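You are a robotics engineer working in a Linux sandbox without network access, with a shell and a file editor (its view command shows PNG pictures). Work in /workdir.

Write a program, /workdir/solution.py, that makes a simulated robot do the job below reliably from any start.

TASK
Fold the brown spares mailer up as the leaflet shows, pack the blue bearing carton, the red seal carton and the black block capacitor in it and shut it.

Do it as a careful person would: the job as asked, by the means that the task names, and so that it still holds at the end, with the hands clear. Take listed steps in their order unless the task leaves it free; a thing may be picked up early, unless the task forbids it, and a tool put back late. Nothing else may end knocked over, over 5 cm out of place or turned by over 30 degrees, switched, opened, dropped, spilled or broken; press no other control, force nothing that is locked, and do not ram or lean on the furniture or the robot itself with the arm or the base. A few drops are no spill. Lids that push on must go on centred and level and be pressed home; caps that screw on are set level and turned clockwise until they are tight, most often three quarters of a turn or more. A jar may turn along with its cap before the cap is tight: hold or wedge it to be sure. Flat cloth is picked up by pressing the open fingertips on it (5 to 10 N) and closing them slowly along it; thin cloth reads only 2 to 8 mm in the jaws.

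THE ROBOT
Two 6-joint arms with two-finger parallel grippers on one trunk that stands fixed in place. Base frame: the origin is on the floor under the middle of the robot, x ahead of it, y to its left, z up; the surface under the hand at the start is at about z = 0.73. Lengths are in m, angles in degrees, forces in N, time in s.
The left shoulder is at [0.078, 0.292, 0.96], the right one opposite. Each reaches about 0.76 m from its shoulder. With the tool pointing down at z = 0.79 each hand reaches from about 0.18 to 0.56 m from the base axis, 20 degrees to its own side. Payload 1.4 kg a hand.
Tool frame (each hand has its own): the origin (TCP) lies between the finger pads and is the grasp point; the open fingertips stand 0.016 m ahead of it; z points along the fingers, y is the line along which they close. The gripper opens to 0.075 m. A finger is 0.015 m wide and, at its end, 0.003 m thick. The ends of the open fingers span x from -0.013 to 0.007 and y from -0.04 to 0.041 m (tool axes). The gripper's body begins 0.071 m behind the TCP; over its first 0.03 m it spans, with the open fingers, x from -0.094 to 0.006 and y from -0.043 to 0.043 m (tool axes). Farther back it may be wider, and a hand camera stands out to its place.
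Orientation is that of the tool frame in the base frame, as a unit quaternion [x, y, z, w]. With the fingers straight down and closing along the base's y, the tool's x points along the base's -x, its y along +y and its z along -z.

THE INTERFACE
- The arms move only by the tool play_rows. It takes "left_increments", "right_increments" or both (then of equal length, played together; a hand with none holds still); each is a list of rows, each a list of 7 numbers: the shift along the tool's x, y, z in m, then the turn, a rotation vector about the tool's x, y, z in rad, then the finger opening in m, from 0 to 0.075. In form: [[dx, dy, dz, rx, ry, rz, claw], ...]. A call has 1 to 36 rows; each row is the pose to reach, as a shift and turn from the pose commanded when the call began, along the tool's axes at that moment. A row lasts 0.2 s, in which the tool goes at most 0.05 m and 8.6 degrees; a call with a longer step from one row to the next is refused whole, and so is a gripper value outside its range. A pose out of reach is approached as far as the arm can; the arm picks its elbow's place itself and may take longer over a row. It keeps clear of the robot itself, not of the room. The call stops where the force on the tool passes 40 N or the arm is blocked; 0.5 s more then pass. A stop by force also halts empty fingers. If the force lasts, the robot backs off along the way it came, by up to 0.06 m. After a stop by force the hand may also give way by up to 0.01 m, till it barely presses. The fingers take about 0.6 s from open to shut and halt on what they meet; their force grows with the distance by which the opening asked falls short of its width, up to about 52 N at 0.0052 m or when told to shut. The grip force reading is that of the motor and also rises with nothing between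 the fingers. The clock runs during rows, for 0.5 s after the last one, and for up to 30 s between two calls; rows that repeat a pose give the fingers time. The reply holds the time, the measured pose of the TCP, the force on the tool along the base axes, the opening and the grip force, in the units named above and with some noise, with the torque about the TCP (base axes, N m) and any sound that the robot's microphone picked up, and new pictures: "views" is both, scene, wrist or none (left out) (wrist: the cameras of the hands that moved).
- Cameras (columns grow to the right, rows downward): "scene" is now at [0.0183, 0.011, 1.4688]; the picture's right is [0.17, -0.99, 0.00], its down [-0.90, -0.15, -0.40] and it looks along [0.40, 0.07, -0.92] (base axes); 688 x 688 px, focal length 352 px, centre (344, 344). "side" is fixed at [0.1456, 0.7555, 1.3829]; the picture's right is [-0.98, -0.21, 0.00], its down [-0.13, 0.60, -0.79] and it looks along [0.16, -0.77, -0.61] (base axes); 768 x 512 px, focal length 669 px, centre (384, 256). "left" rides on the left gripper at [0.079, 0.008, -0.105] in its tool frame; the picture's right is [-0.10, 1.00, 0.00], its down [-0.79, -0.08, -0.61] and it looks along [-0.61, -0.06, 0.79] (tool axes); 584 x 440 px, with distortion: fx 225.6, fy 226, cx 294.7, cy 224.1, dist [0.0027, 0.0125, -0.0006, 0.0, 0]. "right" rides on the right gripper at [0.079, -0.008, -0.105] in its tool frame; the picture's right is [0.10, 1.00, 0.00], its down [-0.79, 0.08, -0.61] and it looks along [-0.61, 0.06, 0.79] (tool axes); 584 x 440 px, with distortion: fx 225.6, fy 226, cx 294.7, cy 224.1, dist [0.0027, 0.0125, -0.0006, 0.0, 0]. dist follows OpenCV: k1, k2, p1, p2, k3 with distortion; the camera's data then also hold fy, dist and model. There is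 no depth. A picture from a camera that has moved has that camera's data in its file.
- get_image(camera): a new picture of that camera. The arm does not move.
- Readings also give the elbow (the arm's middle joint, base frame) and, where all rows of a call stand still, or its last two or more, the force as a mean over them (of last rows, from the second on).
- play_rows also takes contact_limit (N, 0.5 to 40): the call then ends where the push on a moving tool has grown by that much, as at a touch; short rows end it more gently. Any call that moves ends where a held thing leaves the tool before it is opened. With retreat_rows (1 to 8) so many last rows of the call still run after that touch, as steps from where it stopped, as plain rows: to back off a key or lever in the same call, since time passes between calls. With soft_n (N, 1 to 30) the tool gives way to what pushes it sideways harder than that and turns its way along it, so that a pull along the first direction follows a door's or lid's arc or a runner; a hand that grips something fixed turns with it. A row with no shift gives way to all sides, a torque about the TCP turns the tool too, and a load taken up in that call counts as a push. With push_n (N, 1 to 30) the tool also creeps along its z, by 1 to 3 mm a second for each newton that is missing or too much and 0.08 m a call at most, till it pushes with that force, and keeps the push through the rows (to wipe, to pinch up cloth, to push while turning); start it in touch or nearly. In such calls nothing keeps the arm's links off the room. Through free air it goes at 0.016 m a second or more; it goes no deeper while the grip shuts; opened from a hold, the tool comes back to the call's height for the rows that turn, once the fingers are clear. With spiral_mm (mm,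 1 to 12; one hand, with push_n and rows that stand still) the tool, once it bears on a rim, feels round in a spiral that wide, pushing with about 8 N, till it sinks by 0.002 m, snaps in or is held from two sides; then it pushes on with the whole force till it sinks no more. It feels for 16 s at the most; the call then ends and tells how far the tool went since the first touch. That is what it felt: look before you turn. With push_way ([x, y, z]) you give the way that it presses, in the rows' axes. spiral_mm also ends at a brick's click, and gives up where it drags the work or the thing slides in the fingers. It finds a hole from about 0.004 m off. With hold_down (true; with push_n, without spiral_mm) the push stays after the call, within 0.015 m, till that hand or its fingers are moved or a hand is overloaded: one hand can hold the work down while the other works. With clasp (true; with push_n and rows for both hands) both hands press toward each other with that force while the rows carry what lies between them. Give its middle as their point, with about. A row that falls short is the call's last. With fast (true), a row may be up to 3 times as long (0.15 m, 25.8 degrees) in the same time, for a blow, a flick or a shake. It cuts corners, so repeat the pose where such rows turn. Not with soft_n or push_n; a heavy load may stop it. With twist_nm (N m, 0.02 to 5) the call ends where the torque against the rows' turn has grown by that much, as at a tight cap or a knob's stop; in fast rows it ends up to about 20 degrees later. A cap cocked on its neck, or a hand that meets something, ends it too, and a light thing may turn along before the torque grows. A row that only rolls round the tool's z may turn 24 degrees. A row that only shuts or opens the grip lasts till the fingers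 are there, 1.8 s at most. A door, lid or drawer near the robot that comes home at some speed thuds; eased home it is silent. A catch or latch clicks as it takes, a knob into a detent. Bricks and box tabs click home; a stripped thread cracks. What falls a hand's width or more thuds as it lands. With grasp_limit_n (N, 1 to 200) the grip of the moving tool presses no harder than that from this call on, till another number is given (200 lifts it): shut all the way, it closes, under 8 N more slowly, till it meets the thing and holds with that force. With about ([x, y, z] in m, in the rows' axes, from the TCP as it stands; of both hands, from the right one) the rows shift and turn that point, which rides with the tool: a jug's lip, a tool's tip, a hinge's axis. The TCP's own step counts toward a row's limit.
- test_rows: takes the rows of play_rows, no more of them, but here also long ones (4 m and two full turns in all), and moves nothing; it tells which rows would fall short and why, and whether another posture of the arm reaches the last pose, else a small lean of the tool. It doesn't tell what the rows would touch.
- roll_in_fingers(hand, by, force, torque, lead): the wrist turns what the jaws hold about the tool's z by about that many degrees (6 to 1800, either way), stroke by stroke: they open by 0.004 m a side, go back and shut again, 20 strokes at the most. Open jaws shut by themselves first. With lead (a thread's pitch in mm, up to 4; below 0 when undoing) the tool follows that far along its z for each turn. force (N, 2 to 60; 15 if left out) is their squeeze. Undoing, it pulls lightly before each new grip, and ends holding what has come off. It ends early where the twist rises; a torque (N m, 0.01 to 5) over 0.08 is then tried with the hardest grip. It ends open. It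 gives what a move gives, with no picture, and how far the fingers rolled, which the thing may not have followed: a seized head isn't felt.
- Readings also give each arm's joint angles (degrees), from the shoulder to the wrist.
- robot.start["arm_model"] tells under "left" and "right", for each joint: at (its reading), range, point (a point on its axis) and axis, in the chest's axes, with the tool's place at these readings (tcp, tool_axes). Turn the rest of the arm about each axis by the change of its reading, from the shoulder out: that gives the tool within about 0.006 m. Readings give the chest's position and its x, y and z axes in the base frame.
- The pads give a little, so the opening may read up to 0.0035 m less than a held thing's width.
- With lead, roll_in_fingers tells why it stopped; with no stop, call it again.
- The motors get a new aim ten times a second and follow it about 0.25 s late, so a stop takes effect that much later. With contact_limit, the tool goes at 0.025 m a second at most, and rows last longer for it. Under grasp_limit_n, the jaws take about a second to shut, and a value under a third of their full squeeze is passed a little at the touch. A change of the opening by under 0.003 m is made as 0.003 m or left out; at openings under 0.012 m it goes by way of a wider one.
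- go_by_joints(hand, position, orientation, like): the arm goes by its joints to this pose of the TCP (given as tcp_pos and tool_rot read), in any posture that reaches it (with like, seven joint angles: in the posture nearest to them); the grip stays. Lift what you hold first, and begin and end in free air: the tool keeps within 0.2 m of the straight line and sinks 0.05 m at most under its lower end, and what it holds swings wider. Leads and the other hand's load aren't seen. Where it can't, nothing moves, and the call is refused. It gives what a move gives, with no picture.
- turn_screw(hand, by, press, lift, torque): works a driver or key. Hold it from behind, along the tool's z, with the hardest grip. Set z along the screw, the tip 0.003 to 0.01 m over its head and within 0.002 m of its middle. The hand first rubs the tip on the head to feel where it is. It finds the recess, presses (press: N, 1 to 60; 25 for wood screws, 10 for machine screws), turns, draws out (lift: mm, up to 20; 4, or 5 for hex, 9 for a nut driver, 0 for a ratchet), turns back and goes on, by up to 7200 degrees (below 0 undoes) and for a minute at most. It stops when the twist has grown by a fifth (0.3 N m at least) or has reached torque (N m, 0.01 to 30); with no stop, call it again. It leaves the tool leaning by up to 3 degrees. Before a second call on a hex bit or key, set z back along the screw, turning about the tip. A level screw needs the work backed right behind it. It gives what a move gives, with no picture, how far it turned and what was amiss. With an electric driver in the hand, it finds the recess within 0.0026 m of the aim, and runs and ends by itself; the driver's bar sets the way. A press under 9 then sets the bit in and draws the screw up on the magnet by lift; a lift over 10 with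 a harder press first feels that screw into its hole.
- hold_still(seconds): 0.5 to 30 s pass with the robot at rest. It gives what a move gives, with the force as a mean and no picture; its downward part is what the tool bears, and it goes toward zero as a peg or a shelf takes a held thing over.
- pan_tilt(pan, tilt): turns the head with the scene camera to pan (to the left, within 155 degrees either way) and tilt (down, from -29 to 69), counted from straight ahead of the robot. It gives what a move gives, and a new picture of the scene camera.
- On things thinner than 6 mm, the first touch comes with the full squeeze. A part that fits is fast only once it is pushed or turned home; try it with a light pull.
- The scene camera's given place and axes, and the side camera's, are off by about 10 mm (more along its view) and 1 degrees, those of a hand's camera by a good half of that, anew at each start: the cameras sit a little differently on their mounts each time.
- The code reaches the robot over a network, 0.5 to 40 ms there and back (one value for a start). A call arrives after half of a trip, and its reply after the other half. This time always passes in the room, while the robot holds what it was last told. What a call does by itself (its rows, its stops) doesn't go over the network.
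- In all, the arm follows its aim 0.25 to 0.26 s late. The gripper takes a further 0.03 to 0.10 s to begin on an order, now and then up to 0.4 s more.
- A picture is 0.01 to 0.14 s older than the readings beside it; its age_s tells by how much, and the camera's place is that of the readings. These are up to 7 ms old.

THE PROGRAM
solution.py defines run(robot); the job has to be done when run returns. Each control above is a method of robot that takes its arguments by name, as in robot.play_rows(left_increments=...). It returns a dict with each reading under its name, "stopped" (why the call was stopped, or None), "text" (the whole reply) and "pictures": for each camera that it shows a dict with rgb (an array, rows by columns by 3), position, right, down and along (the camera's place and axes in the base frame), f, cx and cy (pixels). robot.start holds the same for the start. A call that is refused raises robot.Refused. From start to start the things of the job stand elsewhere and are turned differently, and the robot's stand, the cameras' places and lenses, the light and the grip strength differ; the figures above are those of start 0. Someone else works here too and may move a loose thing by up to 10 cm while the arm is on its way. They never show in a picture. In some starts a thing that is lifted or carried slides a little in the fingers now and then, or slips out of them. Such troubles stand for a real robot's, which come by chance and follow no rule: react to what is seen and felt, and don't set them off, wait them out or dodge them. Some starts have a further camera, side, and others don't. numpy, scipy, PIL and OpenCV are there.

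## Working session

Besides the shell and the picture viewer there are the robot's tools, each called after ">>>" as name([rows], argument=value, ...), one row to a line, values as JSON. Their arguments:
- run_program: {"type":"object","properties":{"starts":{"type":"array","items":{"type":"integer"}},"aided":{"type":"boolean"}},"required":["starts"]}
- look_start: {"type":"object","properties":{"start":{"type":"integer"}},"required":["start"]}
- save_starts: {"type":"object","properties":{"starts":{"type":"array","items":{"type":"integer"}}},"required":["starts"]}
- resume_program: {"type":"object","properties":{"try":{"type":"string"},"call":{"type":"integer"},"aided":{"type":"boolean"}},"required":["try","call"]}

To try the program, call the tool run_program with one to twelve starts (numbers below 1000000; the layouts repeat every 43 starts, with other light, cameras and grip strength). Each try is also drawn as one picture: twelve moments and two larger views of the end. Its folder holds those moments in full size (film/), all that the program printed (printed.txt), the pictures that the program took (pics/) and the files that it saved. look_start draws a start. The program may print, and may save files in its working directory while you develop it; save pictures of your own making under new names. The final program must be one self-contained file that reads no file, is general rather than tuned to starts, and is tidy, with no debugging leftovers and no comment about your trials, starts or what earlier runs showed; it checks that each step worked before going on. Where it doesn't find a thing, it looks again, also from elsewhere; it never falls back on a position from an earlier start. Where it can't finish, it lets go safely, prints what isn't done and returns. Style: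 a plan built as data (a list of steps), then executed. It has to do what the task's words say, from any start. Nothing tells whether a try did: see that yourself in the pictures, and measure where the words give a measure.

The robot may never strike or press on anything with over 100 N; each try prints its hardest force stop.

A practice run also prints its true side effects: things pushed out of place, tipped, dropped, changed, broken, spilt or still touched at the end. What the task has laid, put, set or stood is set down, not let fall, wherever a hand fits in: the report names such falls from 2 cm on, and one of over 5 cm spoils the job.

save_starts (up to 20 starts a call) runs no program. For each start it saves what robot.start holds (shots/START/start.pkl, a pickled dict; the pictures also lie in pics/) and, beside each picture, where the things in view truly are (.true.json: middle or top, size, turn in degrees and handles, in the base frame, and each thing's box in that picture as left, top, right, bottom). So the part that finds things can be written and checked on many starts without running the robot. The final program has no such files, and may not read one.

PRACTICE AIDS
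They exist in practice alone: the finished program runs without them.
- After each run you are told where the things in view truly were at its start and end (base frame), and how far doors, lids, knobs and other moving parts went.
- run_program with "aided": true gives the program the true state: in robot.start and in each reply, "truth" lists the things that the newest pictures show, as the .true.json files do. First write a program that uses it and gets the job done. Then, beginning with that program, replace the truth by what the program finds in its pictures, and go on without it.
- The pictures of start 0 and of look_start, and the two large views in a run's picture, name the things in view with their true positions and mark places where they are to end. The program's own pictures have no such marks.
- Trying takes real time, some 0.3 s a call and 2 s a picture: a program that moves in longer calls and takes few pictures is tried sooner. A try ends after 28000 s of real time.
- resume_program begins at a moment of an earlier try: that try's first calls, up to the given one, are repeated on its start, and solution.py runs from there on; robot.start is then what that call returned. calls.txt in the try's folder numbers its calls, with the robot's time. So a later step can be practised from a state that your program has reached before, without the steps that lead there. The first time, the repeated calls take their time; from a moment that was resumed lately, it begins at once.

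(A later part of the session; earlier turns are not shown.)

```bash
cd /workdir; cat tools/ed.py; cat tools/off.py; ls dev; cat dev/drops.py
```

```text
def sub(fn,a,b):
    s=open(fn).read(); assert s.count(a)==1,(fn,a,s.count(a)); open(fn,'w').write(s.replace(a,b))
def block(fn,start,end,new):
    s=open(fn).read(); i=s.index(start); k=s.index(end,i+1) if end else len(s); open(fn,'w').write(s[:i]+new+s[k:])
A,B,C,D,E,F,G,H=['/workdir/src/'+n+'.py' for n in ('a_geom','b_model','c_vision','d_find','e_arms','f_job','g_fold','h_plan')]
K='/workdir/dev/hook.py'
import glob,sys,json,time
_src='\n\n'.join(open(f).read() for f in sorted(glob.glob('/workdir/src/*.py')))+open('/workdir/dev/hook.py').read()
exec(compile(_src,'src','exec'))
def overlay(v,fit=None,S=2,crop=None,k=0):
    im=cv2.resize(((v.rgb/255.)**.7*255).astype('uint8'),None,fx=S,fy=S,interpolation=cv2.INTER_CUBIC)
    if fit:
        o=fit.outlines[k]; w=fit.weights[sum(len(x.owner) for x in fit.outlines[:k]):]
        for p,k,c in zip(o.pixels,w,o.on_card): cv2.circle(im,tuple(int(x) for x in np.round(((p+.5)*S-.5)*8)),8,((0,255,255) if c else (0,255,0)) if k>.3 else (255,0,0),-1,shift=3)
    if crop: im=im[int(crop[1]*S):int(crop[3]*S),int(crop[0]*S):int(crop[2]*S)]
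    return im
def save(ims,cols,fn='/tmp/a.png'):
    ims=list(ims); h=max(i.shape[0] for i in ims); w=max(i.shape[1] for i in ims); ims=[np.pad(i,((0,h-i.shape[0]),(0,w-i.shape[1]),(0,0))) for i in ims]; ims+=[ims[0]*0]*(-len(ims)%cols)
    cv2.imwrite(fn,np.vstack([np.hstack(ims[k:k+cols]) for k in range(0,len(ims),cols)])[...,::-1])
def job_of(run,step='end'): return undump(f'/workdir/runs/{run}/state_{step if step=="end" else "%02d"%step}.pkl')[0]
def looks(run): return [(int(f[-7:-4]),undump(f)) for f in sorted(glob.glob(f'/workdir/runs/{run}/look_*.pkl'))]
def gaps(job,side,T,opening,angles,skip=(),lim=6):
    """near panels: signed gap of panel points to the arm's solids"""
    out={}
    for n,P in unfold(angles).items():
        if n in skip: continue
        p=PANELS[n]; xs=np.mgrid[p.outline[:,0].min():p.outline[:,0].max()+1:3,p.outline[:,1].min():p.outline[:,1].max()+1:3].reshape(2,-1).T
        xs=np.c_[xs,np.zeros(len(xs))]; xs=xs[(xs@p.solid.planes[:,:3].T+p.solid.planes[:,3]).max(1)<=0.01]; xs=np.vstack([xs,p.rim[:,0]])
        pts=apply(job.frame@P,xs); g=[s.gap(Q,pts)-1.5 for s,Q in arm_solids(side,T,opening)]
        if min(g)<lim: out[short(n)]=(round(min(g)),int(np.argmin(g)))
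    return out
def logof(run): return pickle.load(open(f'/workdir/runs/{run}/log.pkl','rb'))
def dense(n,step=4):
    p=PANELS[n]; xs=np.mgrid[p.outline[:,0].min():p.outline[:,0].max()+1:step,p.outline[:,1].min():p.outline[:,1].max()+1:step].reshape(2,-1).T
    xs=np.c_[xs,np.zeros(len(xs))]; xs=xs[(xs@p.solid.planes[:,:3].T+p.solid.planes[:,3]).max(1)<=0.01]; return np.vstack([xs,p.rim[:,0]])
DENSE={n:dense(n,8) for n in PANELS}
def cloud(angles,names,frame=WORK): return np.vstack([apply(frame@P,DENSE[n]) for n,P in unfold(angles,names).items()])
def clear(side,T,opening,pts,skip=()): return min(s.gap(Q,pts) for i,(s,Q) in enumerate(arm_solids(side,T,opening)[:12]) if i not in skip)-1.5
def floor_gap(side,T,opening,skip=(0,3)): return min(apply(Q,s.corners)[:,2].min() for i,(s,Q) in enumerate(arm_solids(side,T,opening)[:12]) if i not in skip)-BENCH
def show(run,a,b,step):
    j=job_of(run,step); F=j.frame
    for n,nm,kw,r in logof(run):
        if nm=='play_rows' and a<=n<=b:
            j.arms.reply=r; o=f'{n} '
            for g in SIDES:
                if HAND[g]+'_increments' in kw: o+=f"{HAND[g][0]}{np.round(apply(inv(F),apply(j.arms.tool(g),TIP))).astype(int).tolist()} o{j.arms.opening(g):.1f} g{j.arms.squeeze(g):.0f} F{np.round(F[:3,:3].T@j.arms.force(g)).astype(int).tolist()} "
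            print(o.replace(', ',','))
def wshow(run,a,b,step):
    j=job_of(run,step)
    for n,nm,kw,r in logof(run):
        if nm=='play_rows' and a<=n<=b:
            j.arms.reply=r; o=f'{n} '
            for g in SIDES:
                if HAND[g]+'_increments' in kw: o+=f"{HAND[g][0]}{np.round(apply(j.arms.tool(g),TIP)-(0,0,BENCH)).astype(int).tolist()} o{j.arms.opening(g):.1f} g{j.arms.squeeze(g):.0f} F{np.round(j.arms.force(g)).astype(int).tolist()} "
            print(o.replace(', ',','))
def view_of(run,pic,step='end',opening=62):
    j=job_of(run,step); d=json.load(open(f'/workdir/runs/{run}/pics/{pic}.json')); d['rgb']=cv2.imread(f'/workdir/runs/{run}/pics/{pic}.png')[...,::-1]
    v=View(d); side=LEFT if 'left' in pic else RIGHT; o=[w for w in looks(run)[0][1]['views'] if w.camera==side][0]
    v.camera=side; v.reading=v.given@inv(inv(o.reading)@o.given); c=j.arms.calibration; v.pose=c.camera(side,v.given,v.reading)
    v.blockers=[(BEAM,np.eye(4))]+arm_solids(side,c.true_tool(side,v.reading),opening,False); v.bench,v.card=j.arms.hues[side]; return v
drops.py
e1.py
e10.py
e11.py
e12.py
e13.py
e14.py
e15.py
e16.py
e17.py
e18.py
e19.py
e2.py
e20.py
e21.py
e22.py
e23.py
e24.py
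e25.py
e26.py
e27.py
e28.py
e29.py
e3.py
e30.py
e31.py
e32.py
e33.py
e34.py
e35.py
e4.py
e5.py
e6.py
e7.py
e8.py
e9.py
force.py
hook.py
kin.py
lib0.py
low.py
offslot.py
st.py
x.py
y.py
_carry = Job.carry
_dropped = set()
def _dropcarry(job, part, *way, **o):
    if sys._getframe(1).f_code.co_name == 'put_in' and not o and part not in _dropped and DROPS.get(part.name[:3]) is not None:
        _dropped.add(part); side = part.side
        T = job.at(side, (DROPS[part.name[:3]], -17, 88), ry(part.lean) @ rx(PACK_TILT) @ leaning(side))
        job.go(side, *way[:-2], T, laden=True, may_stop=True)
        job.go(side, 70, grasp_limit_n=HARD, may_stop=True)
        raise Failed('test drop')
    return _carry(job, part, *way, **o)
Job.carry = _dropcarry
```

```bash
cd /workdir; cat src/g_fold.py | sed -n 1,330p
```

```text
HOLD = 22
BETWEEN_FLAPS = ((-68, -44), (66, 70))
SIDE_FLAPS = list(product(("outer", "top", "inner"), SIDES))


class Job(Bench):
    """Folds, packs and shuts the mailer."""

    def locate(self, creases=(), doubts=(), trust=45):
        """Corrects the mailer's place, and the angles of its creases, from new pictures.  `creases` tells which of them
        may be far off, and how far; `doubts` are quite other angles, taken if they fit better by more than `trust`.
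        Returns the scene camera's view."""
        views = self.views()
        loose = {**{name: 2.5 for name in PANELS if PANELS[name].parent}, **dict(creases)}
        frame = self.frame if self.holds else follow(views[0], self.frame, self.angles)
        fits = [locate(views, frame, {**self.angles, **doubt}, loose) for doubt in ({}, *doubts)]
        fit = fits[0]
        if doubts:
            scores = [sum(cover(view, other.frame, other.angles) for view in views) + trust * (other is fit) for other in fits]
            fit = fits[np.argmax(scores)]
        self.frame, self.angles = fit.frame, fit.angles
        return views[0]

    def see_box(self, creases, **options):
        """Locates the box with the hands clear of it, from other postures if need be, and makes sure that it is there."""
        for lookout in (None, aside, ready):
            if lookout:
                self.both(lambda side: [lookout(side)], dwell=1)
            scene = self.locate(creases, **options)
            if silhouette(scene, self.frame, self.angles)[0] > 0.4:
                return
        raise Failed("the box is not to be seen")

    def dither(self, size):
        """An offset that differs from one attempt at a step to the next."""
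        return (0, size, -size)[self.attempt % 3]

    def pinch(self, side, thickness, what, **options):
        opening = self.close(side, **options)
        expect(thickness - 2 < opening < thickness + 2, f"the {HAND[side]} hand missed the {what}")

    # ---- the front wall

    def astride(self, side, opening, tilt=0, height=0, press=0, y=-45):
        """The hand astride the front wall, with its inner finger on the base behind the crease."""
        R = rx(-tilt) @ leaning(side, 25 + 3 * side, 0, 90)
        return self.at(side, (side * 77, y, CARD + height), R, -press * UP, (6.5, -side * opening / 2, 16))

    def land(self, side, tilt, y):
        """Lowers the open hand till it feels the card, and bears down there.  Returns the card's height and the push."""
        T = self.astride(side, OPEN, tilt, y=y)
        self.settle(side, raised(T, 6), OPEN)
        for _ in range(8):
            if self.arms.force(side)[2] < 4:
                self.go(side, raised(self.arms.aim(side), -1.5), speed=20)
        height, press = (self.arms.tool(side) - T)[2, 3], HOLD
        for _ in range(2):
            self.go(side, self.astride(side, OPEN, tilt, height, press, y), speed=40, dwell=1, may_stop=True)
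            press += np.clip(0.7 * (HOLD - self.arms.force(side)[2]), -6, 6)
        return height, press

    def grip_edge(self, side, tilt, width):
        """A hand presses on the base with its inner finger and closes the outer one on the front wall's edge.  Where
        the opening is not the width expected, it tries again a little otherwise.  Returns its height, push and place."""
        y = -44.5
        for _ in range(3):
            height, press = self.land(side, tilt, y)
            opening = self.close(side, GENTLE + 1 + self.attempt)
            if width - 5 < opening < 73.5 and self.arms.squeeze(side) > 2:
                return height, press, y
            self.lift_off(side, tilt)
            y, tilt = (y + np.clip(width - opening, -3, 3), tilt + 0.6 * (opening < width)) if opening > 40 else (y, tilt - 1)
        raise Failed("the fingers missed the front wall's edge")

    def pry(self, side, tilts, height, press, y):
        """Tips the gripped wall up over the inner finger, which keeps bearing on the base."""
        for tilt in takewhile(lambda _: self.arms.opening(side) > 48, tilts):
            self.go(side, self.astride(side, self.arms.opening(side), tilt, height, press, y), spin=10, dwell=1, may_stop=True)
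            expect(self.arms.squeeze(side) > 2 and self.arms.opening(side) > 25, "the front wall's edge slipped from the fingers")
            press += np.clip(0.7 * (HOLD - self.arms.force(side)[2]), -6, 6)

    def lift_off(self, side, tilt):
        if self.arms.opening(side) > 25:
            self.go(side, OPEN, grasp_limit_n=HARD, may_stop=True)
        self.go(side, raised(self.arms.tool(side), 5), speed=60, may_stop=True)
        self.go(side, OPEN, self.astride(side, OPEN, tilt, 8), grasp_limit_n=HARD)

    def hover(self):
        """Brings both hands over the front wall, with the blank in its place."""
        for _ in range(3):
            self.both(lambda side: [(self.astride(side, OPEN, 0, 70), OPEN)], dwell=2, grasp_limit_n=HARD)
            self.locate({"front": 4}, [{"front": angle} for angle in (0, 15, 30, 50) if self.attempt])
            distance, angle = apart(self.frame, self.goal())
            if distance < 25 and angle < 9:
                return
            self.square_blank()
        raise Failed("the blank does not stay in its place")

    def raise_front(self):
        """The hands take turns at gripping the wall's edge and tipping it up over their inner finger, till the right
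        one can shut on the wall, which stands it up."""
        self.hover()
        turns = ((RIGHT, (-1.2, 2, 5.5), 68), (LEFT, (1, 6, 13, 20, 28), 66),
                 (RIGHT, (2, 6, 13, 20, 28), 7), (LEFT, (2, 9, 17, 25, 32), 7), (RIGHT, (2, 2), 7))
        for number, (side, tilts, width) in enumerate(turns[2 * (self.angles["front"] > 14):]):
            height, press, y = self.grip_edge(side, tilts[0], width)
            if number:
                self.lift_off(-side, 2)
            if side == RIGHT and self.arms.opening(side) < 58:
                break
            self.pry(side, tilts[1:], height, press, y)
        self.go(LEFT, self.astride(LEFT, OPEN, 2, 90), ready(LEFT))
        for opening, y, limit in ((30, -46, 20), (15, -47, 20), (7, -47.5, HARD)):
            opening = min(opening, self.arms.opening(RIGHT))
            self.go(RIGHT, (self.astride(RIGHT, opening, 1, height + 1, 7, y), opening),
                    speed=40, grasp_limit_n=limit, may_stop=True)
        self.pinch(RIGHT, CARD, "front wall")
        self.angles["front"], self.holds[RIGHT] = 90, "front"

    def wall_grip(self, side, angle=89, press=0, radius=32):
        x, lean = {LEFT: (49, 36), RIGHT: (57, 27)}[side]
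        point = (side * (x + (radius - 32) / 2), -HALF_DEPTH - radius * cosd(angle), CARD / 2 + radius * sind(angle))
        return self.at(side, point, rx(90 - angle) @ leaning(side, lean, 0, 90), -press * UP)

    def take_front(self, side):
        """A hand takes the front wall, from the other one or as it has sprung back, and holds the blank down by it."""
        if not self.holds:
            self.angles.update({"front": 50, "back": min(self.angles["back"], 68)})
            self.locate({"front": 10, "back": 10, **dict.fromkeys(SIDE_FLAPS, 10)})
        if side not in self.holds:
            angle, opening = (89, 40) if self.holds else (70, OPEN)
            self.go(side, (self.wall_grip(side, angle, radius=110), opening), self.wall_grip(side, angle))
            self.pinch(side, CARD, "front wall")
            self.holds[side], self.angles["front"] = "front", 89
        if -side in self.holds:
            self.leave_front(-side)
        else:
            self.slide(side, WORK)
        self.go(side, self.wall_grip(side, press=12), may_stop=True)
        self.locate({"front": 4})

    def keep_front(self, side):
        """Makes sure that a hand still has the front wall."""
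        if side not in self.holds or self.arms.opening(side) < 0.8:
            self.let_go()
            self.take_front(side)

    def leave_front(self, side):
        self.holds.pop(side, None)
        self.go(side, self.arms.tool(side))
        self.go(side, 40)
        self.go(side, self.wall_grip(side, radius=130), ready(side))

    def slide(self, side, frame, press=0):
        """Moves the blank along the bench by its front wall."""
        self.go(side, self.wall_grip(side, 88))
        self.frame = frame
        self.go(side, self.wall_grip(side, 88), self.wall_grip(side, 88, press), speed=100)

    # ---- the back wall

    def swung(self, angle, gain=1, lead=0, extra=0):
        """The left hand with the base swung over its back crease by an angle, a little ahead and bearing on it."""
        wall = 90 - 0.29 * max(0, angle - 90)
        point = (-49, HALF_DEPTH * (1 - 2 * cosd(angle)) + 32 * cosd(wall) + lead,
                 CARD / 2 + 2 * HALF_DEPTH * sind(angle) + 32 * sind(wall))
        around = 1 + 0.044 * min(angle, 0.38 * angle + 9)
        inward = np.interp(angle, (0, 50, 95, 104, 150), (0, 3, 3, 10, 10)) + extra
        return self.at(LEFT, point, rx(wall - 90) @ leaning(LEFT, 36, 0, 90), gain * rx(-angle) @ (0, inward, around))

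    def crease_back(self):
        """Breaks the back crease by swinging the base over it, at first with the lid pinned down."""
        self.keep_front(LEFT)
        self.slide(LEFT, SWING)

        def pin(x, y, z):
            return self.at(RIGHT, (x, y, z), leaning(RIGHT, 25, 0, 90))

        self.go(RIGHT, (pin(55, 143, 100), OPEN), pin(55, 143, 14))
        self.go(RIGHT, pin(55, 143, 3), speed=25)
        self.press(RIGHT, HOLD)
        lead = extra = 0
        for angles in ((10, 20, 30), (40, 50, 60), (70, 80, 90), (97, 104), (104,), (104,)):
            self.go(LEFT, *(self.swung(angle, 1, lead, extra) for angle in angles), speed=80)
            lead = np.clip(lead + (self.swung(angles[-1], 0) - self.arms.tool(LEFT))[0, 3], 0, 25)
            extra = np.clip(extra + (angles[-1] > 100) * (11 - self.arms.force(LEFT)[2]), 0, 16)
        self.go(RIGHT, pin(55, 143, 8), pin(75, 170, 40), pin(190, 175, 120), ready(RIGHT))
        rows = ((112, 1), (124, 0.8), (135, 0.5), (143, 0.2), (152, 0))
        self.go(LEFT, *(self.swung(angle, 1, lead * share, extra * share) for angle, share in rows), speed=60, dwell=2)
        self.go(LEFT, *(self.swung(angle, 0) for angle in range(132, 19, -20)), self.wall_grip(LEFT, 88), speed=100)
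        self.slide(LEFT, WORK, 14)
        self.angles["back"] = 62
        self.press(LEFT, HOLD)
        self.locate({"back": 12, "lid": 6})
        expect(self.angles["back"] > 45, "the back wall does not stay up")

    # ---- the ears

    def fold_back_ear(self, side):
        """Strokes the ear far over, so that it rests square to its wall."""
        self.keep_front(-side)
        self.press(-side, HOLD)
        name, point, wall = ("back ear", side), (side * 124, 90), self.angles["back"]

        def hand(angle):
            rows = ((55, 55, 55, 38), (22, 35, 45, 68), (-15, -30, -30, -35))
            return leaning(side, *(np.interp(angle, (0, 50, 80, 140), row) for row in rows))

        def stroke(angle, gap=6, gain=1):
            back = np.interp(angle, (0, 20, 50, 90, 140, 175), (wall, wall + 11, wall + 14, wall + 5, 46, 33))
            angles = {name: angle, "back": back}
            return self.at(side, spot(name, angles, (*point, -gap)), hand(angle), gain * effort(name, angles, point))

        entry = np.maximum(spot(name, {"back": wall}, (side * 124, 95, -18)), (-np.inf, -np.inf, 12))
        self.go(side, *((self.at(side, entry + way, hand(0)), 0) for way in ((side * 70, 0, 50), 0)))
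        self.go(side, *(stroke(angle) for angle in (10, 30, 50, 70, 95, 115, 135, 155, 175)), speed=80)
        self.go(side, stroke(140, 14, 0), stroke(100, 18, 0), stroke(75, 18, 0),
                self.at(side, (side * 190, -20, 90), leaning(side, 45, 45)))
        self.angles.update({name: 86, "back": wall - 7})
        self.locate({name: 12, "back": 8})
        expect(self.angles[name] > 75, "the ear does not stay in")

    def fold_front_ear(self, side):
        name, point, R = ("front ear", side), (side * 124, -92), leaning(side, 32, 0, 60)

        def stroke(angle, gap=6, gain=1):
            angles = {name: angle, "front": 89}
            return self.at(side, spot(name, angles, (*point, -gap)), R, gain * effort(name, angles, point))

        self.keep_front(-side)
        self.go(side, (raised(stroke(0, 30), 70), 0), stroke(0, 22))
        self.go(side, *(stroke(angle) for angle in np.linspace(10, 166, 9)), speed=80)
        self.go(side, stroke(126, 18, 0), stroke(96, 18, 0), raised(stroke(96, 18, 0), 80))
        self.angles[name] = 86
        self.locate({name: 12, "back": 5})
        expect(self.angles[name] > 75, "the ear does not stay in")

    def ear_grip(self, side, wall, ear, back=0, press=0):
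        P = panel_pose(("back ear", side), {"back": wall, ("back ear", side): ear})
        z, x = P[:3, :3] @ (-side * sind(37), -cosd(37), 0), P[:3, :3] @ (side * cosd(37), -sind(37), 0)
        return self.at(side, apply(P, (side * 113, 86, 0)) - back * z, axes(z, x), -press * UP)

    def ears_grip(self, side, x, y, z, tilt=38, force=None):
        return self.at(side, (side * x, y, z), rx(tilt) @ leaning(side), force)

    def erect_back(self, side):
        """Bends the back wall upright by its ear, so that it springs back less."""
        wall = self.angles["back"]
        self.go(side, self.ears_grip(side, 100, -30, 150), (self.ear_grip(side, wall, 84, 70), 50), self.ear_grip(side, wall, 84))
        self.pinch(side, CARD, "back ear")
        self.go(side, *(self.ear_grip(side, wall + (94 - wall) * share, 90, press=5 * share) for share in (0, 0.33, 0.66, 1)),
                speed=50, dwell=1)
        self.go(side, 13, may_stop=True)
        self.angles["back"] = 68

    def join_ears(self, side):
        """Pinches both ears of a side together, which holds both walls upright.  A light grip first drags the back
        ear down, sliding on the front one."""
        def arc(angle, press=0, back=0):
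            _, y, z = spot("back", {"back": angle}, (0, 62.3, 40.5))
            R = rx(np.interp(angle, (68, 92), (49, 39))) @ leaning(side)
            return self.at(side, (side * 90, y + self.dither(-2.5), z) - back * R[:, 2], R, press * rx(angle + 76) @ UP)

        ear = ("back ear", side)
        self.keep_front(-side)
        if self.attempt:
            self.locate({"back": 8, ear: 10}, [{"back": angle} for angle in (50, 60)])
        if self.angles[ear] < 77:
            self.fold_back_ear(side)
        if self.angles["back"] < 63:
            self.erect_back(side)
        self.go(side, self.ears_grip(side, 91, -10, 90))
        self.go(side, 44)
        self.go(side, arc(68, back=10), speed=100)
        self.settle(side, arc(68), 44)
        self.pinch(side, CARD, "ears")
        self.close(side, 11)
        self.go(side, *(arc(angle, 9) for angle in (76, 84, 88)), speed=15, dwell=2, may_stop=True)
        for _ in range(5):
            high = self.tip_height(side) - 8.5
            if high > 0.7:
                self.go(side, raised(self.arms.aim(side), -min(high, 3)), speed=15, dwell=2, may_stop=True)
        self.pinch(side, CARD, "ears")
        self.go(side, raised(self.arms.tool(side), 2), speed=15, dwell=1, may_stop=True)
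        self.angles.update({"back": 88, ear: 90, ("front ear", side): 90})
        self.locate({"back": 8}, [{"back": angle} for angle in (55, 70)])
        upright = self.angles["back"] > 84
        self.angles["back"] = self.angles["back"] if upright else 68
        expect(upright, "the back wall did not come upright")
        self.holds[side] = "ears"
        self.leave_front(-side)

    # ---- the side walls

    def flap(self, side, x, z, lean, opening=0, tilt=0):
        """The hand with its inner finger against the side flap."""
        R = rx(tilt) @ leaning(side, lean)
        return self.at(side, (side * x, -4, z), R, offset=(0, side * (opening / 2 + 1.5) * (opening > 0), 16)), opening

    def jaws(self, side, z, opening, press=0):
        """The hand astride a side wall."""
        return self.at(side, (side * 90, -4, z), rx(25) @ leaning(side), -press * UP), opening

    def clear_wing(self, side):
        """Bends the lid's wing back a little, out of the way of the side flap."""
        name, R = ("wing", side), leaning(side, 50, 45)
        _, y, z = spot(name, self.angles, (side * 128, 172, 0))
        if y < HALF_DEPTH + 4 or self.attempt:
            depth = HALF_DEPTH + 38 + 4 * self.attempt
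            outside = self.at(side, (side * 198, 0, z + 25), R)
            self.go(side, (outside, 0), self.at(side, (side * 124, y - 22, z), R))
            self.go(side, self.at(side, (side * 114, depth, z), R, (0, 2, 0)), dwell=2, speed=80)
            self.go(side, self.at(side, (side * 160, depth - 15, z + 5), R), outside)
            self.angles[name] = -6
            self.locate({name: 6, "lid": 4})

    def lift_flap(self, side):
        """Tips the blank to get a finger under the side flap, and lifts the flap against the ears."""
        held = self.arms.tool(-side)
        tipped = raised(self.frame @ about(ry(-side * 12), (-side * HALF_WIDTH, 0, 0)) @ inv(self.frame) @ held, 12)
        self.arms.move({-side: [held, tipped], side: [self.flap(side, 280, 120, 52), self.flap(side, 260, 14, 52)]})
        self.go(side, self.flap(side, 197, 14, 52))
        self.arms.move({-side: [loaded(-side, held, -8 * UP)], side: [self.flap(side, 192, 24, 52)]}, speed=60)
        moved = apply(self.arms.tool(-side), TIP) - apply(held, TIP)
        expect(moved[2] < 3.5 and self.arms.opening(-side) > 0.8, "the box slipped in the fingers")
        self.frame, self.angles["outer", side] = shift(*moved[:2]) @ self.frame, 45
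        rows = ((180, 58, 52), (155, 88, 48, 20, 7), (122, 104, 35, 50, 17), (90, 106, 22, OPEN, 25))
        way = [self.flap(side, *row) for row in rows]
        for part in (way[:2], way[2:3], way[3:]):
            self.go(side, *part, speed=60, dwell=1, may_stop=True)
```

```bash
cd /workdir; cat src/g_fold.py | sed -n 330,630p; cat src/h_plan.py
```

```text
            self.go(side, *part, speed=60, dwell=1, may_stop=True)
            if norm(self.arms.force(side)) > 11:
                self.go(side, *way[1::-1], speed=80)
                raise Failed("the side flap caught on something")

    def roll_side(self, side):
        """Stands a side flap up, rolls it over the ears and presses its tab home."""
        def mark(angle):
            return (*self.flap(side, HALF_WIDTH + 2 - 42 * sind(angle), WALL_TOP + 2 + 42 * cosd(angle), 22 - angle / 5, OPEN, 25),
                    -3 * np.array([side * cosd(angle), 0, sind(angle)]))

        clicks = self.arms.clicks
        if self.attempt:
            self.hold_anew(-side)
        self.clear_wing(side)
        self.lift_flap(side)
        self.stroke(side, [mark(angle) for angle in (22, 48, 72, 96)],
                    [self.jaws(side, *row) for row in ((49, 68), (38, 58), (25, 52), (11, 48))])
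        self.angles.update({("top", side): 50, ("inner", side): 50})
        if self.close(side) > 4 * CARD:
            self.go(side, OPEN, dwell=2)
        self.pinch(side, 3 * CARD, "side wall")
        for opening in (10.2, 9.7, 10.7, 10.0, 9.4, 10.4):
            if self.arms.clicks == clicks:
                self.seat_tab(side, opening)
        expect(self.arms.clicks > clicks, "the tab did not click")
        self.angles.update({(name, side): angle for name, angle in SIDE_WALL.items()})
        self.holds[side] = "wall"
        self.let_wall(-side)
        self.locate({("top", side): 8, ("inner", side): 8})
        self.bring(side, 12)

    def hold_anew(self, side):
        """Lets the box go and takes it again: by a side wall that is finished, or else by the ears."""
        self.let_go()
        if self.angles["outer", side] < 80:
            return self.join_ears(side)
        self.locate(dict.fromkeys(SIDE_FLAPS, 10))
        self.go(side, self.jaws(side, 100, 40), self.jaws(side, 15, 40))
        self.pinch(side, 3 * CARD, "side wall")
        self.holds[side] = "wall"
        self.bring(side, 12)

    def seat_tab(self, side, opening):
        """The fingers hold the inner wall over its slot and stroke it down, first loosely and then with a light grip."""
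        for waypoint in (self.arms.tool(side), 15, self.jaws(side, 23, 15)):
            self.go(side, waypoint, speed=30, may_stop=True)
        self.go(side, opening, dwell=3, may_stop=True)
        self.go(side, self.jaws(side, 15, opening), speed=12, may_stop=True)
        self.close(side, 8)
        self.go(side, self.jaws(side, 13, 0, 14), speed=15, dwell=1, may_stop=True)
        self.close(side)

    def bring(self, side, press):
        """The hand that holds the box takes it back to its place."""
        T = WORK @ inv(self.frame) @ self.arms.tool(side)
        self.frame = WORK
        self.go(side, raised(self.arms.tool(side), 3), raised(T, 3), speed=60, dwell=1)
        self.go(side, loaded(side, T, -press * UP), speed=40, dwell=1)
        self.locate()

    def let_wall(self, side):
        self.holds.pop(side, None)
        T = self.arms.tool(side)
        self.go(side, T)
        self.go(side, self.arms.opening(side) + 16)
        self.go(side, raised(T @ shift(z=-50), 70), ready(side))

    # ---- packing

    def slide_box(self, goal):
        """Slides the open box along the bench by its front wall."""
        def grip(z):
            return self.at(side, (side * 32, -HALF_DEPTH, z), leaning(side, 15, 0, 90))

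        side = LEFT if self.frame[1, 3] + goal[1, 3] > 0 else RIGHT
        self.go(side, (grip(130), 36), grip(44))
        self.pinch(side, CARD, "front wall")
        self.frame = goal
        self.go(side, grip(45), speed=80, dwell=1)
        self.settle(side, grip(44), 0)
        self.go(side, 30)
        self.go(side, grip(130), ready(side))

    def square_box(self):
        """Takes the open box back to its place, if it has strayed."""
        for _ in range(3):
            self.angles.update(OPEN_BOX)
            self.see_box({"lid": 5})
            distance, angle = apart(self.frame, WORK)
            if distance < 15 and angle < 5:
                return
            self.slide_box(WORK)
        raise Failed("the box does not stay in its place")

    def lay_handy(self, part):
        """Lays a part so that it can be taken for packing.  If it lies close to the box, that makes way meanwhile."""
        side = part.side
        out = -side * self.places[part][1, 3]
        self.go(side, ready(side))
        if out < 190:
            self.slide_box(shift(y=side * min(240 - out, 140)) @ WORK)
            self.see_box({"lid": 5})
        self.move_aside(part)
        self.square_box()

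    def way_to_box(self, part, grip, goal):
        """Waypoints that take a part to a pose beside the box, as low as the lid lets the hand pass."""
        side, held = part.side, self.places[part] @ grip
        ways = ([[raised(held, 45), goal]]
                + [[raised(held, 45), shift(y=-side * out) @ between(raised(held, 45), goal, 0.5), goal] for out in (40, 80)]
                + [[raised(held, 70), between(raised(held, 70), ready(side), share), goal] for share in (0.3, 0.6, 1)])
        return next((way for way in ways if self.free_way(side, way, OPEN, walls(self.frame, self.angles))), ways[-1])

    def put_in(self, part):
        """Sets a part down on the box's floor, which the hand feels while it still holds the part."""
        side, hold = part.side, self.reach_for(part)
        if hold is None:
            self.lay_handy(part)
            hold = self.reach_for(part)
        grip = self.take(part, hold)
        R = ry(part.lean) @ rx(PACK_TILT) @ leaning(side)
        height = CARD + grip[2, 3] + 16 * grip[2, 2] + part.size[0] / 2 * sind(abs(part.lean))
        entry, slot = part.slots

        def way(*points):
            return [self.at(side, point, R) for point in points]

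        self.carry(part, *self.way_to_box(part, grip, *way((side * 215, -17, 88))), *way((entry, -17, 88), (entry, -5, 58)))
        if not self.carry(part, *way((entry, 0, 45), (entry, 0, height + 5), (slot, 0, height + 5)), speed=25, contact_limit=9):
            self.carry(part, *way((slot, 0, self.tip_height(side) + 2)), speed=25, contact_limit=9)
        self.carry(part, *way((slot, 0, height - 1)), speed=20, contact_limit=4)
        self.go(side, self.arms.opening(side) + 5)
        self.go(side, *way((slot, -2, 50), (slot, -12, 80), (slot, -45, 110)))

    def sight_inside(self, last):
        """Where a hand's camera, looking straight down into the box, sees the parts that this hand has packed up to
        the last: poses in the mailer's frame."""
        side, places = last.side, {}
        before = self.at(side, (side * 110, -70, 150), leaning(side, 0, 0, 70))
        self.go(side, (before, OPEN), self.at(side, (-side * 15, -32, 110), leaning(side, -4, 0, 90)), dwell=2)
        view, = self.views([side])
        self.go(side, before, ready(side))
        colours, shown = view.plan(apply(self.frame, np.mgrid[-80:81:4, -48:49:4, 0:1].T[0]))
        view.card = np.median(hue(colours[shown]), axis=0)
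        for part in PARTS[:PARTS.index(last) + 1]:
            score, place = part.find_near(view, self.frame, 75, 2, 0.8 * (part is BLACK))
            place = inv(self.frame) @ place
            if part.side == side and score > 0.08 and (np.abs(place[:2, 3]) < (78, 46)).all():
                places[part] = place
        return places

    def draw_inside(self, part, place):
        """Draws a part along the box's floor to its slot, with the fingertips on its top, while the other hand holds the lid."""
        side = LEFT if place[0, 3] < 0 else RIGHT

        def touch(point, z, force=None):
            return self.at(side, (*point, z), rx(PACK_TILT + point[1] / 2) @ leaning(side), force)

        start = np.clip(place[:2, 3], (-56, -20), (56, 14))
        end = start + (part.slots[1], 0) - place[:2, 3]
        self.clamp_lid(-side)
        self.go(side, (touch((side * 110, -45), 130), 14), touch((start[0], -25), 95), touch(start, 58))
        self.go(side, touch(start, 12), speed=25, contact_limit=5, may_stop=True)
        top = self.tip_height(side)
        self.go(side, touch(start, top, -6 * UP), speed=25, dwell=1)
        self.go(side, touch(end, top, (*3.5 * unit(end - start), -6)), speed=25, dwell=2, may_stop=True)
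        self.go(side, self.arms.tool(side), touch(end, 58), touch((end[0], -25), 95), touch((side * 110, -45), 130), ready(side))
        self.unclamp_lid(-side)
        self.go(-side, ready(-side))

    def pack(self, part):
        """Puts a part into the box, unless it has fallen in, and sees that the parts lie clear of the lid's flaps."""
        if self.holds:
            self.let_go()
        self.square_box()
        inside = self.sight_inside(part) if self.attempt else {}
        if part not in inside:
            if self.attempt:
                self.find_parts([part])
            self.put_in(part)
            inside = self.sight_inside(part)
        expect(part in inside, f"the {part.name} is not to be seen in the box")
        for packed, place in inside.items():
            corners = packed.footprint(place)[:, :2]
            if not ((corners > BETWEEN_FLAPS[0]) & (corners < BETWEEN_FLAPS[1])).all() and self.attempt < 6:
                self.draw_inside(packed, place)
                raise Failed(f"the {packed.name} lay in the way of the lid's flaps")
        del self.places[part]

    # ---- the lid

    def vee(self, side, out, ahead, opening, up, lean=75, lid=0, force=(0, 0, 0)):
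        """The hand reaching in from the side astride the lid, its front finger `out` beyond the wing's crease,
        `ahead` before the lid and `up` from the lid's crease."""
        point = spot("lid", {"back": 90, "lid": lid}, (side * (LID_HALF + out), LID_HINGE + up, ahead))
        return self.at(side, point, rx(max(lid, 3)) @ leaning(side, lean, 0, 90), force, (0, side * opening / 2, 16)), opening

    def stroke(self, side, marks, away):
        """Pushes a flap along marks (pose, opening, force) and goes away.  The hand makes up for its lag, and the
        other one, which holds the lid, braces itself against the push."""
        held, aim, lag = self.arms.tool(-side), self.arms.aim(-side), np.zeros(3)
        for T, opening, force in marks + marks[-1:]:
            force = self.frame[:3, :3] @ force * (1 + 0.2 * self.attempt)
            for _ in range(3):
                self.arms.move({side: [(shift(*lag) @ loaded(side, T, force), opening)],
                                -side: [loaded(-side, aim, -force, apply(inv(held) @ T, TIP))]}, speed=80, may_stop=True)
                miss = apply(self.arms.tool(-side) @ inv(held) @ T, TIP) - apply(self.arms.tool(side), TIP)
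                lag = np.clip(lag + 0.7 * miss, -30, 30)
                if miss @ unit(force) < 4:
                    break
        self.arms.move({side: away, -side: [aim]}, speed=70)

    def clamp_lid(self, side):
        """Takes the lid low down by one edge, and sets the box square by it."""
        self.square_box()
        lid = self.angles["lid"] + self.angles["back"] - 90
        self.go(side, self.vee(side, 90, 20, 40, 56, 62, lid), self.vee(side, -20, 20, 40, 26, 72, lid))
        expect(CARD - 2 < self.close(side) < 4 * CARD, f"the {HAND[side]} hand missed the lid")
        self.holds[side], self.frame = "lid", WORK
        self.go(side, self.vee(side, -20, 1.5, 0, 26, 72), self.vee(side, -20, 1.5, 0, 26, 72, force=-4 * UP), speed=60)
        self.angles["lid"] = 0
        self.locate()

    def unclamp_lid(self, side):
        self.holds.pop(side, None)
        self.go(side, 30)
        self.go(side, self.vee(side, 75, 15, 30, 55, 70))

    def fold_tuck(self, side):
        def finger(angle, radius, opening, out=-34, lean=76):
            gap = 1.5 + 7 * sind(angle) + 7 * max(0, cosd(angle))
            return self.vee(side, out, radius * sind(angle) - gap * cosd(angle), opening,
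                            LID_END - LID_HINGE + radius * cosd(angle) + gap * sind(angle), lean)

        self.go(side, self.vee(side, 80, -24, 55, 143, 62), self.vee(side, -34, -24, 55, 143, 76))
        rows = ((12, 44, 55), (28, 44, 55), (46, 43, 55), (68, 42, 55), (90, 41, 55), (112, 40, 50), (132, 39, 42), (150, 38, 28))
        self.stroke(side, [(*finger(*row), effort("tuck", {"back": 90, "tuck": row[0]}, (0, LID_END + row[1]))) for row in rows],
                    [finger(*row) for row in ((125, 40, 48), (100, 44, 60), (75, 48, 60), (65, 48, 60), (65, 48, 60, 70, 62))])
        self.angles["tuck"] = 80
        self.locate({"tuck": 12}, [{"tuck": angle} for angle in (0, 25, 50)], trust=20)
        expect(60 < self.angles["tuck"] < 102, "the tuck flap does not stay in")

    def fold_wing(self, side):
        """Strokes a wing over and pinches it flat on the lid."""
        name = ("wing", side)

        def mark(angle, radius, opening, up):
            ahead = radius * sind(angle) - 1.5 * cosd(angle) * (2 + cosd(angle))
            return (*self.vee(side, radius * cosd(angle) + 2 * sind(angle), ahead, opening, up),
                    effort(name, {"back": 90, name: angle}, (side * (LID_HALF + radius), 170)))

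        self.go(side, self.vee(side, 75, -24, 50, 56, 64), self.vee(side, 42, -20, 50, 56))
        rows = ((15, 42, 52, 56), (40, 42, 52, 56), (65, 41, 52, 55), (90, 40, 50, 53),
                (112, 38, 43, 50), (132, 35, 34, 47), (150, 32, 22, 45))
        self.stroke(side, [mark(*row) for row in rows],
                    [self.vee(side, -29, 5, 8, 45), self.vee(side, -28, 4, 0, 45, force=-3 * UP)])
        opening = self.close(side)
        expect(1.5 * CARD < opening < 4 * CARD, "the wing did not fold over")
        self.angles[name], self.holds[side] = 170, "wing"

    def crease_lid(self):
        """Bends the lid forward by its wings and lets it go."""
        self.both(lambda side: [self.vee(side, -28, 4, 0, 45, 76, lid, -4 * UP) for lid in (10, 20, 30, 40)], speed=60)
        self.holds.clear()
        rows = ((-28, 4, 0, 45, 76), (-26, 20, 26, 45, 76), (-10, 30, 40, 48, 76), (12, 30, 45, 52, 76), (60, 26, 45, 60, 66))
        self.both(lambda side: [self.vee(side, *row, 20) for row in rows], speed=60)
        self.both(lambda side: [ready(side)])
        self.angles.update({"lid": 18, ("wing", LEFT): 100, ("wing", RIGHT): 100})
        self.locate({"lid": 8, "tuck": 8, ("wing", LEFT): 10, ("wing", RIGHT): 10})
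        expect(min(self.angles["wing", side] for side in SIDES) > 86, "the wings do not stay in")

    def ridge(self, side, lid, tuck, tilt, above=0, press=0):
        """The hand astride the crease between lid and tuck flap, which it holds at an angle."""
        half = (180 - tuck) / 2
        opening = 80 * sind(half)
        depth = (opening / 2 - CARD / 2 / cosd(half)) * cosd(half) / sind(half)
        point = spot("lid", {"back": 90, "lid": lid}, (side * 15, LID_END, 0)) - (depth - above) * rx(lid - half) @ UP
        return self.at(side, point, rx(tilt) @ leaning(side, 10, 0, 90), -press * UP), opening

    def on_lid(self, side, lid, up, tilt, opening, press):
        """The hand with its back finger on the lid."""
        point = spot("lid", {"back": 90, "lid": lid}, (side * 15, LID_HINGE + up, -CARD / 2))
        return self.at(side, point, rx(tilt) @ leaning(side, 10, 0, 90), -press * UP, (0, -side * (opening / 2 + 1.5), 16)), opening

    def shut(self, side):
        """Leads the lid down with the tuck flap bent in behind the front wall, and presses it home."""
        lid, tuck = self.angles["lid"] + self.angles["back"] - 90, self.angles["tuck"]
        self.go(side, (self.at(side, (side * 130, 0, 215), leaning(side, 10, 0, 90)), 60),
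                raised(self.ridge(side, lid, tuck, 0, 18)[0], 25), self.ridge(side, lid, tuck, -2, 18))
        self.go(side, *(self.ridge(side, *row, press=press) for *row, press in
                        ((35, tuck + 4, -3, 2), (45, 102, 5, 2), (50, 118, 13, 2), (58, 120, 22, 3), (66, 120, 28, 3))), speed=50)
        rows = ((70, 66, 12, 52, 3), (75, 66, 2, 70, 4), (82, 68, 0, OPEN, 4), (90, 72, 0, OPEN, 6))
        self.go(side, *(self.on_lid(side, *row) for row in rows), speed=45)
        self.go(side, self.on_lid(side, 90, 72, 0, OPEN, 16), speed=20, dwell=3)
        rest = self.on_lid(side, 90, 72, 0, OPEN, 0)[0]
        gap = (self.arms.tool(side) - rest)[2, 3]
        self.go(side, rest, raised(rest, 60), ready(side))
        self.angles.update({"lid": 90, "tuck": 85, ("wing", LEFT): 100, ("wing", RIGHT): 100})
        self.see_box({"lid": 4}, doubts=[{"lid": lid, "tuck": tuck} for lid in (30, 45, 60) for tuck in (80, 40, 0)], trust=0)
        expect(gap < 3 and self.angles["lid"] > 72, "the lid does not stay shut")
# ---------------------------------------------------------------- the plan

PLAN = [
    ("find the blank", Job.find_blank),
    ("learn the hands' and cameras' errors", Job.calibrate),
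    ("find the parts", Job.survey),
    *((f"move the {part.name} aside", Job.move_aside, part) for part in PARTS),
    ("square the blank", Job.square_blank),
    ("raise the front wall", Job.raise_front),
    ("hold the front wall", Job.take_front, LEFT),
    ("raise the back wall", Job.crease_back),
    ("fold the right back ear", Job.fold_back_ear, RIGHT),
    ("fold the right front ear", Job.fold_front_ear, RIGHT),
    ("change hands", Job.take_front, RIGHT),
    ("fold the left back ear", Job.fold_back_ear, LEFT),
    ("fold the left front ear", Job.fold_front_ear, LEFT),
    ("join the left ears", Job.join_ears, LEFT),
    ("roll the right side wall", Job.roll_side, RIGHT),
    ("roll the left side wall", Job.roll_side, LEFT),
    ("let the box go", Job.let_wall, LEFT),
    *((f"pack the {part.name}", Job.pack, part) for part in PARTS),
    ("hold the lid", Job.clamp_lid, LEFT),
    ("fold the tuck flap", Job.fold_tuck, RIGHT),
    ("fold the right wing", Job.fold_wing, RIGHT),
    ("let the lid go", Job.unclamp_lid, LEFT),
    ("fold the left wing", Job.fold_wing, LEFT),
    ("crease the lid", Job.crease_lid),
    ("shut the lid", Job.shut, LEFT),
]
TRIES = {step[0]: 9 if step[1] in (Job.move_aside, Job.pack) else 4 for step in PLAN}
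BACK_TO = {"fold the tuck flap": "hold the lid", "crease the lid": "hold the lid"}
TROUBLES = (Failed, ValueError, IndexError, QhullError, cv2.error)


def succeeds(job, name, action, *arguments):
    try:
        action(job, *arguments)
    except TROUBLES as failure:
        print(f"{name}: {failure}")
        return False
    return True


def execute(job, number=0):
    """Goes through the plan, trying again where a step fails.  Returns the names of the steps not done."""
    names, failures = [step[0] for step in PLAN], Counter()
    while number < len(PLAN):
        name = names[number]
        job.attempt = failures[name]
        if succeeds(job, *PLAN[number]):
            number += 1
            continue
        failures[name] += 1
        if failures[name] == TRIES[name]:
            succeeds(job, "let go", Job.let_go)
            break
        succeeds(job, "back off", Job.let_go if name in BACK_TO else Job.recover)
        number = names.index(BACK_TO.get(name, name))
    return names[number:]


def run(robot):
    undone = execute(Job(robot))
    print("Not done: " + "; ".join(undone) if undone else "The mailer is folded, packed and shut.")
```

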